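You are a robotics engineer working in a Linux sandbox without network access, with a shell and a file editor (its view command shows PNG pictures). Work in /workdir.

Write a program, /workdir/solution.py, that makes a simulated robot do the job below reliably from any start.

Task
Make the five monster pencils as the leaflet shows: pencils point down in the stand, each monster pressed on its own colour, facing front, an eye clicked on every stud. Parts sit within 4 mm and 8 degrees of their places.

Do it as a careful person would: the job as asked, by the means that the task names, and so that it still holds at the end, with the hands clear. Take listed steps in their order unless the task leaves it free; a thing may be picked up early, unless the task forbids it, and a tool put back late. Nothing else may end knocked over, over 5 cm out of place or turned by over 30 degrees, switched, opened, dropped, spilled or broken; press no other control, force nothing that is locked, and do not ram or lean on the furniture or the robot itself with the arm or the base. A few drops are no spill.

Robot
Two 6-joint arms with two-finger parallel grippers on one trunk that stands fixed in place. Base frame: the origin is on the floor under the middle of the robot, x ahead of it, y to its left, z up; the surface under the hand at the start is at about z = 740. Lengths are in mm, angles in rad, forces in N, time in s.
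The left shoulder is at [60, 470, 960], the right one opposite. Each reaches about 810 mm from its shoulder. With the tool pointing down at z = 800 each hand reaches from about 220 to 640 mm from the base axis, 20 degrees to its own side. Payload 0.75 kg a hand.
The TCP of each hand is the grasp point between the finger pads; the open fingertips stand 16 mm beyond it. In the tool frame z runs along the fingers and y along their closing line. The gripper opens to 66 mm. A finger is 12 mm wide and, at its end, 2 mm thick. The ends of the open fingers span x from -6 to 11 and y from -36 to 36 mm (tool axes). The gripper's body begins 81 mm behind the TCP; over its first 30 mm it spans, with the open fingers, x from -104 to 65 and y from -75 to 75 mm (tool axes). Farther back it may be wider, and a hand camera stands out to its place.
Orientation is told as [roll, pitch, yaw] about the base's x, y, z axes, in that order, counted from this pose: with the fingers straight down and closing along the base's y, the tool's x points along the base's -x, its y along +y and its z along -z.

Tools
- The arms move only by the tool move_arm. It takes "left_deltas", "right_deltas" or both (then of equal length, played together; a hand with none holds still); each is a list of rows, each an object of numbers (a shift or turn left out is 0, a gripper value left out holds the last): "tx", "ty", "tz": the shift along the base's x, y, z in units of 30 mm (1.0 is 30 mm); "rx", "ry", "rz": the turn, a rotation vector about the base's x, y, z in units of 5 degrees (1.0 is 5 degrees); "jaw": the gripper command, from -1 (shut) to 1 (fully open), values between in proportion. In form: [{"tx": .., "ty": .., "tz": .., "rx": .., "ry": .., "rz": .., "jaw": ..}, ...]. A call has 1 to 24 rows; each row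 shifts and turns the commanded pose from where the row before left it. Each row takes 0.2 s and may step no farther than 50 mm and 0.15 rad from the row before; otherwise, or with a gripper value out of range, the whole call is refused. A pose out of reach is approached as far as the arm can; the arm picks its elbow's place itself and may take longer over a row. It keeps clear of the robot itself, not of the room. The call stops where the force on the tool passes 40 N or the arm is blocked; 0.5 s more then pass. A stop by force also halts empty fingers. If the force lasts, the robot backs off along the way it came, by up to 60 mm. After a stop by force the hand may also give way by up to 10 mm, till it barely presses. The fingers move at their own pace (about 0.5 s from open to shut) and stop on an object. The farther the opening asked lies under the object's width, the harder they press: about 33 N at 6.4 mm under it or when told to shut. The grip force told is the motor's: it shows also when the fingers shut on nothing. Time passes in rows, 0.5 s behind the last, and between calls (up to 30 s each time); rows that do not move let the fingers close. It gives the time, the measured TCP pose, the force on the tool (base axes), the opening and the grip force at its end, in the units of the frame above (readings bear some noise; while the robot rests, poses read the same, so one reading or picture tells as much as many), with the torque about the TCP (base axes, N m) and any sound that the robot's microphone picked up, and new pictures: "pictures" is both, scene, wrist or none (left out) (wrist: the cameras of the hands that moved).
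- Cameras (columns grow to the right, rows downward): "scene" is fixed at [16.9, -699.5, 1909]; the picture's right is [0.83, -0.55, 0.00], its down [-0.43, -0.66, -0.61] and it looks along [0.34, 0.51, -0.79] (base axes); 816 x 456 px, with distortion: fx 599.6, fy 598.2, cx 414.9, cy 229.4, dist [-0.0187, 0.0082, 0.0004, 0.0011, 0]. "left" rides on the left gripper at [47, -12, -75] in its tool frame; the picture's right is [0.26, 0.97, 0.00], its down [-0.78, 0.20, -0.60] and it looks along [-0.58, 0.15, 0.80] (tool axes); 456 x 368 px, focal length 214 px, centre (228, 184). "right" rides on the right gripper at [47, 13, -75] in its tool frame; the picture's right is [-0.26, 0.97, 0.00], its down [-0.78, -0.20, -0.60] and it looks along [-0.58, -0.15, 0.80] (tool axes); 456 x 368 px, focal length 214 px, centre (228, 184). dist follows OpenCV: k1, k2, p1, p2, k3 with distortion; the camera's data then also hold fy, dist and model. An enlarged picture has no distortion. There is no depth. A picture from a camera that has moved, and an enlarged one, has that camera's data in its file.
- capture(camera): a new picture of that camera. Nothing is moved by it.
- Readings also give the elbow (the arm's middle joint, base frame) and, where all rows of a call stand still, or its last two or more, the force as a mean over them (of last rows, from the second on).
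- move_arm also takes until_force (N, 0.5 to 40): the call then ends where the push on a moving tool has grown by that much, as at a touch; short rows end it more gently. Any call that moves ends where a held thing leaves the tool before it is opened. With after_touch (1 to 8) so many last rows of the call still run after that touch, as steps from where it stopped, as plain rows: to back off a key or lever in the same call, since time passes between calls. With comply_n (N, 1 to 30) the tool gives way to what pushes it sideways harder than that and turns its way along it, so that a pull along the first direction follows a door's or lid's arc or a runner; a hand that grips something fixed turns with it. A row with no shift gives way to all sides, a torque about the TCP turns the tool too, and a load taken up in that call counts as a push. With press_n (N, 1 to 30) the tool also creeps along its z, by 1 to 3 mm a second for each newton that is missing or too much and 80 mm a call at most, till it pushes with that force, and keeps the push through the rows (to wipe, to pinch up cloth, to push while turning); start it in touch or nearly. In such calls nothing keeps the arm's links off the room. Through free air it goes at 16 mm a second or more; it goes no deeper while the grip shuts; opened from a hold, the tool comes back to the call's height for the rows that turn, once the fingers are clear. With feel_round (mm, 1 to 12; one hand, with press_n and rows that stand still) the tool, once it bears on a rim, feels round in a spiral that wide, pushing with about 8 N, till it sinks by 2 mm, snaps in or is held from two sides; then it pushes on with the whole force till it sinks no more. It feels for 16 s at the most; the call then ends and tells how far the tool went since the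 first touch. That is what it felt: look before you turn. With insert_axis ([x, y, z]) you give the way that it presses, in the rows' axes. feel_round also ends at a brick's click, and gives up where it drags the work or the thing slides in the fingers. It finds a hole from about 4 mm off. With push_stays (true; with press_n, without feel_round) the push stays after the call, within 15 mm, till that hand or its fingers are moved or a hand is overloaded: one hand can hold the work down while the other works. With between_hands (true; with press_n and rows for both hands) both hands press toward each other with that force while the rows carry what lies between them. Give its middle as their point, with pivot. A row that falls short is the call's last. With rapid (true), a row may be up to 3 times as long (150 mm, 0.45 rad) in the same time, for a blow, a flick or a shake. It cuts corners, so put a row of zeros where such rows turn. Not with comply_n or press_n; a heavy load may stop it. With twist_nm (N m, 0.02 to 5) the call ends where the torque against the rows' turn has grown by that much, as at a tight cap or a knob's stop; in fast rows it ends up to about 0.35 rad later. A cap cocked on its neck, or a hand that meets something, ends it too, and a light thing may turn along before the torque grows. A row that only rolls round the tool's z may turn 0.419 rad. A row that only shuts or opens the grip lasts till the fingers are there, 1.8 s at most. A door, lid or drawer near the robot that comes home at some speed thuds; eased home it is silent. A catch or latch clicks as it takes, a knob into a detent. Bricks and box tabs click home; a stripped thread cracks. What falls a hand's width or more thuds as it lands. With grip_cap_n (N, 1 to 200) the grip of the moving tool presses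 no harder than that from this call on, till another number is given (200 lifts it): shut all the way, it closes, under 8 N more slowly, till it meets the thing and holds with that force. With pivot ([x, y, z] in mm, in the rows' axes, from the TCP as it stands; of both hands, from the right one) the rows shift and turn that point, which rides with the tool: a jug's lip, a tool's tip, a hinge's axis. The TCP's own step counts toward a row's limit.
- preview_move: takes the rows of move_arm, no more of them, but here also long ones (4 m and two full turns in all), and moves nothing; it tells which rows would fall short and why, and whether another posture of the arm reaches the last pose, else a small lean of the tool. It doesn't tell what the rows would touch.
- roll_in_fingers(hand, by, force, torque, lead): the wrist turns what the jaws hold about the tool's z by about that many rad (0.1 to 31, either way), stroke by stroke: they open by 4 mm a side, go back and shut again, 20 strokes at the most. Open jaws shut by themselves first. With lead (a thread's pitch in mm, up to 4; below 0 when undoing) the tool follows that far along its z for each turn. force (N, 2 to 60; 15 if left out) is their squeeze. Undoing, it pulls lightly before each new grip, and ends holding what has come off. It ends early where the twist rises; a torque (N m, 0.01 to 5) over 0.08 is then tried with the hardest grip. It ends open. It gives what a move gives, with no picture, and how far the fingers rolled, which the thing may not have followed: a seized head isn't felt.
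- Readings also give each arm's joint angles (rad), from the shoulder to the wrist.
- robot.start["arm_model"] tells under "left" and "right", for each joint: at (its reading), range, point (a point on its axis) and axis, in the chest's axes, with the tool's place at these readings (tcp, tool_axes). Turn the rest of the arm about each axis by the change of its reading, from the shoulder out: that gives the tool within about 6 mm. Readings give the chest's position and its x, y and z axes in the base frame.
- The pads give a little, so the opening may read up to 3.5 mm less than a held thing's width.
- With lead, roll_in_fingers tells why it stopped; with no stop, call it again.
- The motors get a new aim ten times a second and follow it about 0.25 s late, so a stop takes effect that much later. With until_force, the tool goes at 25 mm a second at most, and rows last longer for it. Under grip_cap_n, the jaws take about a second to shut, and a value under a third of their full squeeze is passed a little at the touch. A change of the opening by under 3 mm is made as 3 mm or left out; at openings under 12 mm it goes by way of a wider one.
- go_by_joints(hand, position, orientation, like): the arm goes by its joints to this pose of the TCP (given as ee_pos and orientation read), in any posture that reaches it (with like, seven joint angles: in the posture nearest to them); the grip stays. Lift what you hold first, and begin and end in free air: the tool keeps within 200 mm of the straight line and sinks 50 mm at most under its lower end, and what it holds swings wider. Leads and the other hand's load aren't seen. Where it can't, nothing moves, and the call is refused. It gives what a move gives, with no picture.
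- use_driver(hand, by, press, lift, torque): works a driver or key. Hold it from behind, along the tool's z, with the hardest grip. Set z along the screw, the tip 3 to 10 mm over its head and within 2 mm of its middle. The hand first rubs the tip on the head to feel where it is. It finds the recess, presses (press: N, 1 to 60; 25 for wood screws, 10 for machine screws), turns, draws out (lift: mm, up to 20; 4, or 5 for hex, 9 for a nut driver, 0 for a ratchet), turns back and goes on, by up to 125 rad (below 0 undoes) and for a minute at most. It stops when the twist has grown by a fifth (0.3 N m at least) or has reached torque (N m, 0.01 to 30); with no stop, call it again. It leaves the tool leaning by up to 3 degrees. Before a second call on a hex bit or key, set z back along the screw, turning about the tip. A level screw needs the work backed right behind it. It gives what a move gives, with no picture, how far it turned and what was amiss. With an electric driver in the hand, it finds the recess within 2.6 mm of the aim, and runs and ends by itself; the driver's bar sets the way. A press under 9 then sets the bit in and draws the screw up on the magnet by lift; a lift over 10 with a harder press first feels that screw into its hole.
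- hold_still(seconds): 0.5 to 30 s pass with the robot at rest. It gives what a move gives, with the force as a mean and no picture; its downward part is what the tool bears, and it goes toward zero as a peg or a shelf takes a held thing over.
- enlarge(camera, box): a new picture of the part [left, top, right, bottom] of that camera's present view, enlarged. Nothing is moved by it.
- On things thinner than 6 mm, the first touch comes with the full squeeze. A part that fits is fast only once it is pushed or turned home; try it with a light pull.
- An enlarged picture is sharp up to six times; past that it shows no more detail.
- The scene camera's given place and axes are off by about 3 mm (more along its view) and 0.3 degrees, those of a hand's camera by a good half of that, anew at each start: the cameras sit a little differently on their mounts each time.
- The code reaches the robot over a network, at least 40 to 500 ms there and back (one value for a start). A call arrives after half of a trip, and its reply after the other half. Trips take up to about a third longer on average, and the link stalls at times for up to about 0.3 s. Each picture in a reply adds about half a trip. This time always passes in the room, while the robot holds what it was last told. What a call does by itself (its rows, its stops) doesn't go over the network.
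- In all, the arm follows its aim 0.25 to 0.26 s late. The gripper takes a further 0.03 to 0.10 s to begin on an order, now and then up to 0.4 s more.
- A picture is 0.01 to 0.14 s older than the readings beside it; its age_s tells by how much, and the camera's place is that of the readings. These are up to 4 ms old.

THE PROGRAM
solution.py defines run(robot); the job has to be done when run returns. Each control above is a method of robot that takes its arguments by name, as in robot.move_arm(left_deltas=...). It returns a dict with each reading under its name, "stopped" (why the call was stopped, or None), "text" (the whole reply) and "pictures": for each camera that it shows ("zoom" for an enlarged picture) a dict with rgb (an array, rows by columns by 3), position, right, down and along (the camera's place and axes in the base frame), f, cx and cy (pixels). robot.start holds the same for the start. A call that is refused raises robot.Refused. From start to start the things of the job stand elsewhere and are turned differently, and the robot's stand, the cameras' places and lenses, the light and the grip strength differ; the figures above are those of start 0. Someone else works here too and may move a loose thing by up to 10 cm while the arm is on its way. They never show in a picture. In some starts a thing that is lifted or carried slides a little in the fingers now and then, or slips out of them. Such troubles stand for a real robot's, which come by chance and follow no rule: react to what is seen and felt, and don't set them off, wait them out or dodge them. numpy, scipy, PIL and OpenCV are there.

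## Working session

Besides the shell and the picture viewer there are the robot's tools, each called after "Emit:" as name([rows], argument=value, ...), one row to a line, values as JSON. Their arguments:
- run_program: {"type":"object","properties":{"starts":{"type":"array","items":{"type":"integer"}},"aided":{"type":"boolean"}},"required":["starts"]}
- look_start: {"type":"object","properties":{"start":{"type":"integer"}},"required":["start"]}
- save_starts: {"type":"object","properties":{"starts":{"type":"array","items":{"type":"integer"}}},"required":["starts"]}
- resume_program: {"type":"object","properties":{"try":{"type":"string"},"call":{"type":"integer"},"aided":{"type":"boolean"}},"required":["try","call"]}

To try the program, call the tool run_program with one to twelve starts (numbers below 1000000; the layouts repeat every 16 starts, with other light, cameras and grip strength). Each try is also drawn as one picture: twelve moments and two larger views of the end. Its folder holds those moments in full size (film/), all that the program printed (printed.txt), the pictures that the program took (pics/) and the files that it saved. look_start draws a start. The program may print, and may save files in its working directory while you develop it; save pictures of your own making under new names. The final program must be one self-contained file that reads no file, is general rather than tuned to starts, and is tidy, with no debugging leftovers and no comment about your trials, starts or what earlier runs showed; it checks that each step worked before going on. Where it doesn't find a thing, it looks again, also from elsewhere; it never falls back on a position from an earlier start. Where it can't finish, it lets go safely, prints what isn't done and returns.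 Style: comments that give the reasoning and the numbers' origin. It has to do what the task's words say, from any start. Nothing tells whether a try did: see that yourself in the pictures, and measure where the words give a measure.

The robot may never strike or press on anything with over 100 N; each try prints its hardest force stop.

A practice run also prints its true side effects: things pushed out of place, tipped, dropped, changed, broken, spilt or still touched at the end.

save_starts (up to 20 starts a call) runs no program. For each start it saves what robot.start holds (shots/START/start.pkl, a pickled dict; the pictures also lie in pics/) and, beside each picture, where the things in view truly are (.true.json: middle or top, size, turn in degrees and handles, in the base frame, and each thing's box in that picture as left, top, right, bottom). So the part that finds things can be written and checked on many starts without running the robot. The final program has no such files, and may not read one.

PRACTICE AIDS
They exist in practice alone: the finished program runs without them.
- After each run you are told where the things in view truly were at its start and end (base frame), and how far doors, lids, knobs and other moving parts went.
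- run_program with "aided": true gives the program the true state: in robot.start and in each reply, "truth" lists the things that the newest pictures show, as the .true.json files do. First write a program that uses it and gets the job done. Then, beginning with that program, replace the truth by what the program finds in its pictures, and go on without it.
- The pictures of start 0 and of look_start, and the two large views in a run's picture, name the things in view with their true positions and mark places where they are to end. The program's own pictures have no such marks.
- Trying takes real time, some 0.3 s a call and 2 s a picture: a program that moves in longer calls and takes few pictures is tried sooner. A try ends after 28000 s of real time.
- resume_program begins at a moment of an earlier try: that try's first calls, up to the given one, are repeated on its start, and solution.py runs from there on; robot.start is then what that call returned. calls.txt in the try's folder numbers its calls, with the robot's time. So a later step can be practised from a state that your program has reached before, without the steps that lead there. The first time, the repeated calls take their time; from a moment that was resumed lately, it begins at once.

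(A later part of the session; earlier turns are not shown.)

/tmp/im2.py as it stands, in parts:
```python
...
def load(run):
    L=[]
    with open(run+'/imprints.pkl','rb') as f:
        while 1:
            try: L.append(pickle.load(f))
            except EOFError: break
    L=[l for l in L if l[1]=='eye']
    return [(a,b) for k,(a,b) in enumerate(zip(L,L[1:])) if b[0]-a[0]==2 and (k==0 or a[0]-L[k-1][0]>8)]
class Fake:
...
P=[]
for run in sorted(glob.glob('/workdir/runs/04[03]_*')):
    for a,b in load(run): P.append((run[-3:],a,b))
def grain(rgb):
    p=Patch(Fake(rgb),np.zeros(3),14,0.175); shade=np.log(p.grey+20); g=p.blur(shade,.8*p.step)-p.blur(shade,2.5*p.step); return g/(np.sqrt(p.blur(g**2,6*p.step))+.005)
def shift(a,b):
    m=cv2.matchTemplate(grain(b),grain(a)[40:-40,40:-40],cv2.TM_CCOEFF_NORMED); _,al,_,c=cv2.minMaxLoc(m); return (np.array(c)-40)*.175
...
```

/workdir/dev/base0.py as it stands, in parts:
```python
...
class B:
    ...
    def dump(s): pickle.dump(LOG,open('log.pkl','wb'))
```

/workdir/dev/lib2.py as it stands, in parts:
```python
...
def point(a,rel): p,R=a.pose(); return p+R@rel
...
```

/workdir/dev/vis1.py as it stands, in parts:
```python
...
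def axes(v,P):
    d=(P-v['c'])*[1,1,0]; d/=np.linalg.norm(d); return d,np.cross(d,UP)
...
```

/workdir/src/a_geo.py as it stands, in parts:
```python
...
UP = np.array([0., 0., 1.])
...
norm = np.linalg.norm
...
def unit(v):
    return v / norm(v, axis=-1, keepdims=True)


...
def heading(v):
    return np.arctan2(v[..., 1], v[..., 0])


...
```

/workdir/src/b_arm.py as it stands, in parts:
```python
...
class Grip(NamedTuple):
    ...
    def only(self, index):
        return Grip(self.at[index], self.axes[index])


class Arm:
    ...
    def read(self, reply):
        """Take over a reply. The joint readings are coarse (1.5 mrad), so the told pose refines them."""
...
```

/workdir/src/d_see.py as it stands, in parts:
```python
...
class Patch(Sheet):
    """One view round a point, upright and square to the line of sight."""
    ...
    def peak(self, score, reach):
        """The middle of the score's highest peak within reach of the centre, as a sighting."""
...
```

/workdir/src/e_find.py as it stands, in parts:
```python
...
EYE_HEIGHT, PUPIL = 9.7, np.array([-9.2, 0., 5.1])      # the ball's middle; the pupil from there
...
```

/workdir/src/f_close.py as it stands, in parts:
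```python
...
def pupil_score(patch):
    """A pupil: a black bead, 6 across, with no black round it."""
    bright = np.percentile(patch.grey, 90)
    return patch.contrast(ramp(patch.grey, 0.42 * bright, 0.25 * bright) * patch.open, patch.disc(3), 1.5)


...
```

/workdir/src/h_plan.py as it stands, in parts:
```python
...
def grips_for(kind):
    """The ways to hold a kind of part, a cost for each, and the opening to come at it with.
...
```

View /tmp/a.png

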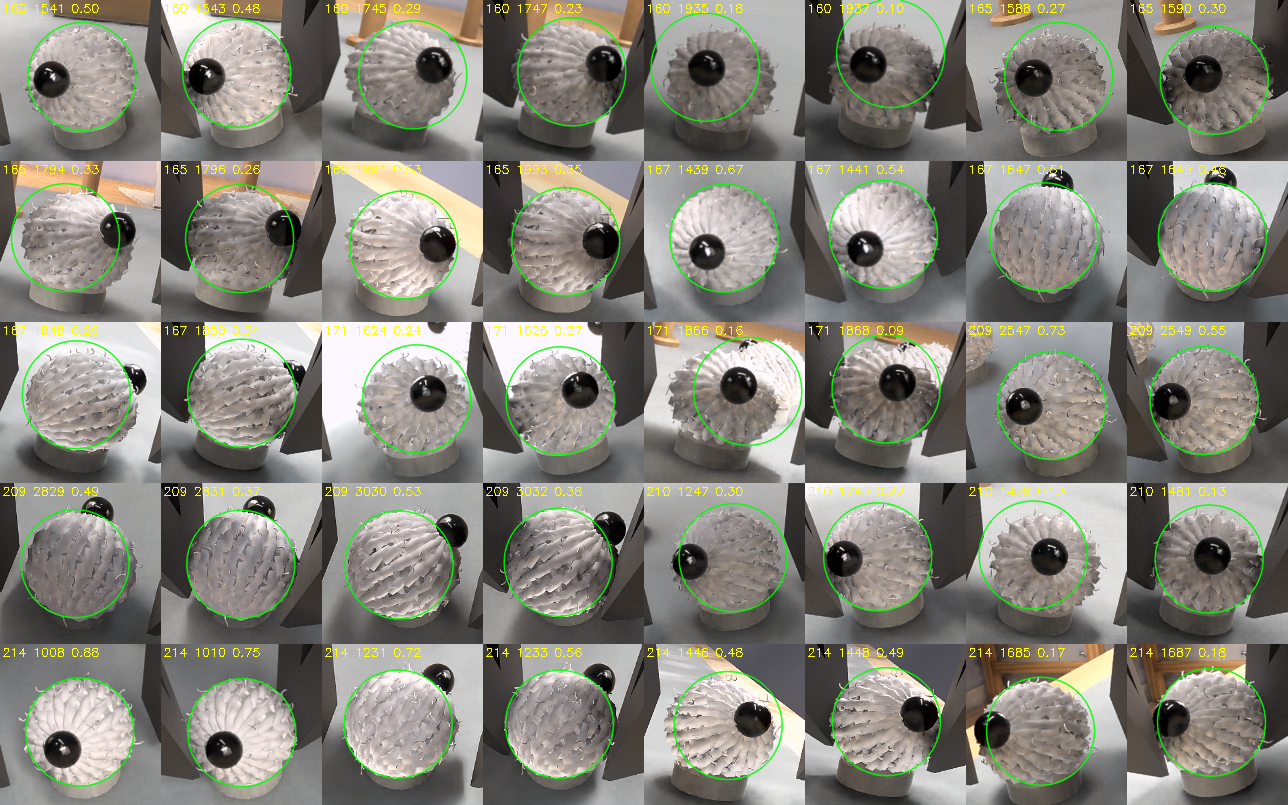

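```bash
cd /workdir; cat > /tmp/im4.py <<'E'
exec(open('/tmp/im2.py').read().split('P=[]')[0])
src=open('/tmp/im2.py').read(); exec(src[src.index('def grain'):])
import re
num=lambda s:[float(x) for x in re.findall(r'-?\d+\.?\d*',s)]
G=grips_for('eye')[0]
key=np.c_[np.degrees(heading(G.axes[:,2])),np.degrees(np.arccos(-G.axes[:,2,2])),np.degrees(G.axes[:,1,2]),G.axes[:,0,2]*30]
rows=[]
for run in sorted(glob.glob('/workdir/runs/04[03]_*')):
    prs=load(run); L=open(run+'/o.txt').read().split('\n'); recs=[]
    for i,l in enumerate(L):
        if l.startswith('  grip white'): g=num(l); arm=l.split()[3]
        if l.startswith('   gripped white'):
            n=num(l); recs.append((arm,g,np.array(n[1:4]),num(L[i-1])[3:6],n[-2:] if "'T'" in l else None, n[7:10] if "'T'" in l else None))
    if len(recs)!=len(prs): print(run,len(recs),len(prs)); continue
    for (arm,g,was,pic,tr,T),(a,b) in zip(recs,prs):
        d=np.abs(key-[g[0],g[1],g[2],g[3]*30]); d[:,0]=np.abs((d[:,0]+180)%360-180); k=np.argmin(d.sum(1)); gr=G.only(k)
        cam=np.array([47,13. if arm=='right' else -12,-75]); at=gr.at+was; sight=unit(at-cam); right=unit(np.cross(sight,UP)); D=np.array([right,np.cross(right,sight)])
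        off=gr.axes@PUPIL; far=norm(at-cam); exp=D@off/(1+off@sight/far)
        res=[]
        for l in a,b:
            p=Patch(Fake(l[2]),np.array([0,0,0.]),14,0.175); sc=pupil_score(p)*(norm(p.at-exp,axis=2)<6); p.grid=np.concatenate([p.at,0*p.at[...,:1]],-1); s=p.peak(sc,20); res.append((s.point[:2]-exp,s.score))
        sh=shift(a[2],b[2]); dy=D@np.cross(gr.axes[:,2],off)*np.pi/180
        rows.append((run[-3:],arm,g,off@sight,res,sh,tr,dy))
        print(run[-3:],arm[0],'az%4d t%2d'%(g[0],g[1]),'dep%4.0f'%(off@sight),'bef %4.1f %4.1f (%.2f)'%(*res[0][0],res[0][1]),'aft %4.1f %4.1f (%.2f)'%(*res[1][0],res[1][1]),'sh %4.1f %4.1f'%tuple(sh),'sum %4.1f'%(res[0][0][0]+sh[0]),'per deg %.2f'%dy[0],tr and '%d/%d'%((tr[0]+180)%360-180,tr[1]))
pickle.dump(rows,open('/tmp/rows.pkl','wb'))
E
python3 /tmp/im4.py | cut -c1-120
```

```text
160 l az -40 t36 dep  -9 bef  0.4  0.2 (0.92) aft -0.7 -0.3 (0.79) sh -0.9 -0.5 sum -0.5 per deg -0.14 0/0
160 l az -10 t44 dep -10 bef  0.8  0.3 (0.84) aft -0.7 -0.2 (0.83) sh -1.4 -0.5 sum -0.6 per deg -0.16 0/0
160 r az  50 t12 dep  -9 bef -0.4 -0.6 (0.87) aft  0.5  0.1 (0.82) sh  0.9  0.7 sum  0.5 per deg -0.15 0/0
160 l az -50 t28 dep  -9 bef  0.1 -0.2 (0.92) aft -0.4 -0.4 (0.81) sh -0.5 -0.3 sum -0.4 per deg -0.13 1/0
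160 r az  40 t52 dep  -9 bef -0.5 -0.1 (0.86) aft  1.0 -0.4 (0.69) sh  1.4 -0.2 sum  0.9 per deg -0.14 2/0
160 r az-180 t12 dep   2 bef  0.3  0.5 (0.29) aft -0.4 -0.3 (0.28) sh -0.7 -0.9 sum -0.4 per deg 0.15 0/0
160 r az  50 t44 dep  -8 bef -0.1  0.5 (0.83) aft  0.2 -0.1 (0.75) sh  0.2 -0.9 sum  0.1 per deg -0.12 0/0
160 r az  10 t44 dep -10 bef -0.7 -0.1 (0.83) aft  0.4 -0.8 (0.78) sh  1.0 -0.5 sum  0.3 per deg -0.16 None
160 r az -10 t44 dep -10 bef -0.5  0.6 (0.85) aft -0.4  0.0 (0.81) sh  0.2 -0.5 sum -0.3 per deg -0.15 None
160 r az  50 t36 dep  -8 bef  0.4  0.4 (0.85) aft -0.8 -0.4 (0.65) sh -1.0 -1.0 sum -0.7 per deg -0.13 -2/1
165 l az -30 t28 dep -10 bef  0.4  1.1 (0.89) aft  1.3  0.4 (0.89) sh  0.9 -0.7 sum  1.2 per deg -0.15 0/1
165 l az -40 t20 dep  -9 bef -0.9  0.5 (0.83) aft  0.0 -1.0 (0.67) sh  1.0 -1.2 sum  0.2 per deg -0.14 -3/1
165 l az -20 t44 dep -10 bef  0.4  1.2 (0.86) aft  2.0  0.5 (0.82) sh  1.6 -0.7 sum  2.0 per deg -0.16 0/0
165 r az-170 t12 dep   2 bef -0.6  0.6 (0.44) aft -0.9  0.1 (0.44) sh  0.2 -0.5 sum -0.4 per deg 0.16 2/0
165 l az -40 t20 dep  -9 bef -0.1  1.4 (0.89) aft  1.9  1.1 (0.71) sh  1.9 -0.3 sum  1.8 per deg -0.12 1/0
165 r az  40 t52 dep  -9 bef -0.6  1.5 (0.86) aft -0.8  0.7 (0.82) sh -0.2 -0.7 sum -0.8 per deg -0.14 1/0
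165 r az  50 t52 dep  -8 bef -0.8  0.5 (0.86) aft -0.0  0.1 (0.70) sh  0.9 -0.3 sum  0.0 per deg -0.12 -1/1
165 r az  20 t44 dep -10 bef -0.4  0.6 (0.84) aft -0.8  0.2 (0.85) sh -0.3 -0.3 sum -0.8 per deg -0.16 -1/0
165 r az  20 t44 dep -10 bef -0.4  0.9 (0.85) aft -0.9  0.1 (0.84) sh -0.3 -0.9 sum -0.7 per deg -0.16 None
165 r az-180 t12 dep   2 bef -0.4  1.0 (0.33) aft -0.4  0.9 (0.32) sh  0.0 -0.2 sum -0.4 per deg 0.15 None
165 r az  50 t36 dep  -8 bef -0.6  1.1 (0.83) aft -0.2  0.6 (0.71) sh  0.3 -0.7 sum -0.3 per deg -0.13 None
167 l az -40 t44 dep  -9 bef  0.4  0.1 (0.80) aft  0.8 -0.2 (0.57) sh  0.3 -0.2 sum  0.7 per deg -0.14 -2/1
167 l az -30 t12 dep -10 bef  1.8 -1.5 (0.89) aft  0.6 -1.9 (0.87) sh -1.2 -0.3 sum  0.6 per deg -0.15 1/0
167 r az-150 t12 dep   2 bef  0.7  0.6 (0.41) aft  0.5  0.1 (0.40) sh -0.2 -0.5 sum  0.5 per deg 0.16 -1/0
167 l az -30 t20 dep -10 bef  0.2 -0.7 (0.92) aft -0.4 -1.3 (0.93) sh -0.5 -0.5 sum -0.3 per deg -0.15 0/0
167 r az 150 t12 dep   1 bef -0.0 -0.1 (0.47) aft -0.6 -0.8 (0.46) sh -0.5 -0.7 sum -0.6 per deg 0.11 0/0
167 l az -80 t12 dep  -3 bef  0.2 -1.2 (0.55) aft  0.8 -1.4 (0.57) sh  0.7 -0.2 sum  0.9 per deg 0.05 1/0
167 r az  30 t36 dep -10 bef -0.8  1.0 (0.86) aft -0.3  0.6 (0.74) sh  0.5 -0.3 sum -0.3 per deg -0.15 1/0
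167 r az-170 t12 dep   2 bef  0.5  0.3 (0.34) aft  0.9 -0.1 (0.33) sh  0.5 -0.3 sum  1.1 per deg 0.16 1/0
167 r az  50 t28 dep  -9 bef -0.5  0.4 (0.91) aft -1.1 -0.3 (0.81) sh -0.5 -0.9 sum -1.1 per deg -0.13 -3/1
167 r az  80 t12 dep  -1 bef  0.8 -0.9 (0.47) aft  0.6 -1.1 (0.47) sh -0.2 -0.2 sum  0.6 per deg 0.12 None
167 r az 100 t12 dep   0 bef  0.6 -0.3 (0.39) aft  0.9 -0.1 (0.39) sh  0.3  0.2 sum  0.9 per deg 0.16 2/0
167 r az 130 t44 dep   3 bef -0.2  0.9 (0.32) aft -0.5  0.2 (0.22) sh  0.0 -0.7 sum -0.2 per deg 0.07 None
171 l az -20 t20 dep -10 bef  1.0  0.2 (0.92) aft  0.1 -0.0 (0.93) sh -1.0 -0.2 sum -0.0 per deg -0.16 3/1
171 l az -40 t36 dep  -9 bef  0.8  0.6 (0.87) aft -0.9 -0.1 (0.78) sh -1.6 -0.7 sum -0.8 per deg -0.14 -2/0
171 l az -50 t36 dep  -8 bef  1.9  0.6 (0.90) aft  0.6 -0.1 (0.86) sh -1.2 -0.9 sum  0.7 per deg -0.12 4/1
171 l az  10 t44 dep -10 bef  2.0  1.3 (0.89) aft  0.4  0.6 (0.89) sh -1.6 -0.5 sum  0.4 per deg -0.15 4/1
171 l az -50 t44 dep  -8 bef  2.3  1.2 (0.90) aft -0.3  0.6 (0.73) sh -2.6 -0.5 sum -0.3 per deg -0.12 None
171 r az  40 t52 dep  -9 bef -0.9 -0.2 (0.83) aft  1.4 -0.8 (0.72) sh  2.1 -0.5 sum  1.2 per deg -0.14 4/1
171 r az  40 t52 dep  -9 bef  0.3  1.1 (0.87) aft  0.7  0.6 (0.82) sh  0.3 -0.5 sum  0.6 per deg -0.14 1/0
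171 r az  20 t52 dep -10 bef -0.5  0.2 (0.81) aft -0.9 -0.3 (0.82) sh -0.3 -0.5 sum -0.8 per deg -0.15 None
171 r az -10 t12 dep  -9 bef  0.2 -0.5 (0.82) aft  0.2 -1.2 (0.81) sh  0.2 -0.5 sum  0.4 per deg -0.14 -1/1
171 r az  50 t44 dep  -8 bef -0.5  1.2 (0.87) aft -0.0  0.7 (0.62) sh  0.5 -0.7 sum -0.0 per deg -0.12 -2/1
209 l az -50 t44 dep  -8 bef  0.6  0.5 (0.87) aft -0.2  0.1 (0.84) sh -0.7 -0.5 sum -0.1 per deg -0.12 0/0
209 l az -40 t36 dep  -9 bef  1.6  1.0 (0.89) aft -0.8  0.1 (0.81) sh -2.1 -0.7 sum -0.5 per deg -0.14 -4/1
209 r az-140 t12 dep   2 bef  0.1  0.6 (0.41) aft -0.1  0.0 (0.41) sh -0.3 -0.5 sum -0.2 per deg 0.16 0/0
209 l az -40 t20 dep  -9 bef  0.9  1.2 (0.84) aft -0.8 -0.7 (0.68) sh -1.6 -1.6 sum -0.7 per deg -0.12 6/9
209 r az  30 t44 dep -10 bef -0.5  0.8 (0.86) aft -0.7  0.5 (0.75) sh -0.2 -0.3 sum -0.7 per deg -0.15 0/0
209 r az-180 t12 dep   2 bef  0.0  1.0 (0.37) aft  0.2  0.8 (0.37) sh  0.0 -0.2 sum  0.0 per deg 0.15 -2/0
209 r az  50 t44 dep  -8 bef -0.0  1.5 (0.80) aft -0.3  1.1 (0.68) sh -0.3 -0.5 sum -0.4 per deg -0.12 -1/0
209 r az  50 t36 dep  -8 bef -1.1  1.0 (0.86) aft -1.0  1.1 (0.68) sh  0.2  0.2 sum -0.9 per deg -0.13 -1/1
209 r az   0 t28 dep -10 bef -0.4  0.5 (0.89) aft -0.4 -0.0 (0.88) sh  0.0 -0.5 sum -0.4 per deg -0.15 None
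209 r az  80 t12 dep  -3 bef  0.4  0.4 (0.63) aft -0.3 -0.1 (0.59) sh -0.7 -0.3 sum -0.3 per deg 0.05 None
209 r az  50 t12 dep  -4 bef  0.5  0.3 (0.66) aft -0.1 -0.0 (0.64) sh -0.5 -0.2 sum -0.0 per deg 0.05 None
210 l az -20 t28 dep -10 bef  0.6  0.0 (0.90) aft -0.4 -0.4 (0.88) sh -0.9 -0.3 sum -0.3 per deg -0.16 0/1
210 l az -40 t36 dep  -9 bef  0.1  0.3 (0.88) aft -0.8 -0.3 (0.75) sh -0.9 -0.5 sum -0.8 per deg -0.14 -2/0
210 l az -50 t36 dep  -8 bef  0.9  0.1 (0.91) aft -0.3 -0.5 (0.76) sh -1.2 -0.7 sum -0.4 per deg -0.13 4/0
210 r az  40 t52 dep  -9 bef -0.3  1.6 (0.86) aft -0.7  0.4 (0.76) sh -0.5 -1.0 sum -0.8 per deg -0.14 0/0
210 r az-130 t12 dep   1 bef  0.2 -0.1 (0.39) aft  0.1 -0.5 (0.41) sh  0.2 -0.5 sum  0.3 per deg 0.15 1/0
210 l az -50 t28 dep  -9 bef  0.6 -0.2 (0.89) aft -0.1 -0.5 (0.84) sh -0.7 -0.3 sum -0.1 per deg -0.13 2/1
210 r az  10 t44 dep -10 bef -0.2  0.9 (0.85) aft  0.1  0.7 (0.82) sh  0.3 -0.2 sum  0.1 per deg -0.16 1/0
210 r az  10 t36 dep -11 bef -0.1  0.6 (0.88) aft -0.3 -0.1 (0.86) sh -0.2 -0.7 sum -0.3 per deg -0.16 None
210 r az -10 t36 dep -10 bef -0.3  0.6 (0.88) aft -0.0 -0.3 (0.85) sh  0.2 -0.9 sum -0.1 per deg -0.15 None
210 r az  50 t12 dep  -7 bef -0.5  1.2 (0.38) aft -2.6  0.6 (0.37) sh  0.5 -0.2 sum -0.0 per deg -0.05 166/178
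/workdir/runs/043_start214 22 23
223 l az -40 t12 dep  -9 bef  0.7  0.3 (0.79) aft -0.5  0.1 (0.77) sh -0.9 -0.2 sum -0.2 per deg -0.15 -2/1
223 l az -30 t12 dep -10 bef  1.1  2.4 (0.83) aft  1.4  2.0 (0.81) sh  0.2 -0.3 sum  1.3 per deg -0.15 1/0
223 l az -20 t12 dep -10 bef  0.3  2.8 (0.80) aft  1.1  1.4 (0.79) sh  1.0 -1.4 sum  1.4 per deg -0.16 -1/5
223 l az -40 t20 dep  -9 bef  2.0  0.8 (0.93) aft  0.8  0.6 (0.86) sh -1.0 -0.2 sum  0.9 per deg -0.14 0/1
223 l az -50 t36 dep  -8 bef  2.4  1.5 (0.90) aft -0.2  1.0 (0.80) sh -2.6 -0.7 sum -0.2 per deg -0.13 5/1
223 l az -40 t20 dep  -9 bef  1.8  2.6 (0.84) aft  2.1  2.3 (0.72) sh  0.2 -0.3 sum  1.9 per deg -0.12 2/0
223 l az  30 t36 dep  -9 bef  2.0  1.9 (0.83) aft  0.6  1.3 (0.69) sh -1.2 -0.7 sum  0.7 per deg -0.12 0/0
223 l az -90 t12 dep  -2 bef  0.3  2.4 (0.64) aft  1.0  2.2 (0.65) sh  0.7 -0.2 sum  1.0 per deg 0.08 0/0
223 l az -50 t12 dep  -4 bef -1.5  1.4 (0.65) aft -1.7  1.6 (0.64) sh -0.2  0.2 sum -1.7 per deg 0.05 1/0
223 r az  40 t44 dep  -9 bef -0.4  1.0 (0.82) aft -1.0  0.3 (0.66) sh -0.5 -0.5 sum -0.9 per deg -0.14 1/0
223 r az-150 t12 dep   2 bef  0.4  0.8 (0.41) aft -0.9 -0.2 (0.42) sh -1.4 -1.2 sum -1.0 per deg 0.16 None
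223 r az  30 t36 dep -10 bef  0.7  1.7 (0.84) aft  0.2  0.8 (0.77) sh -0.3 -0.9 sum  0.3 per deg -0.15 None
223 r az-170 t12 dep   2 bef  0.5  0.8 (0.38) aft -0.9 -0.3 (0.37) sh -0.9 -1.0 sum -0.4 per deg 0.16 None
223 r az  50 t36 dep  -9 bef  0.7  1.5 (0.84) aft  0.1  0.7 (0.64) sh -0.5 -0.9 sum  0.1 per deg -0.13 None
```

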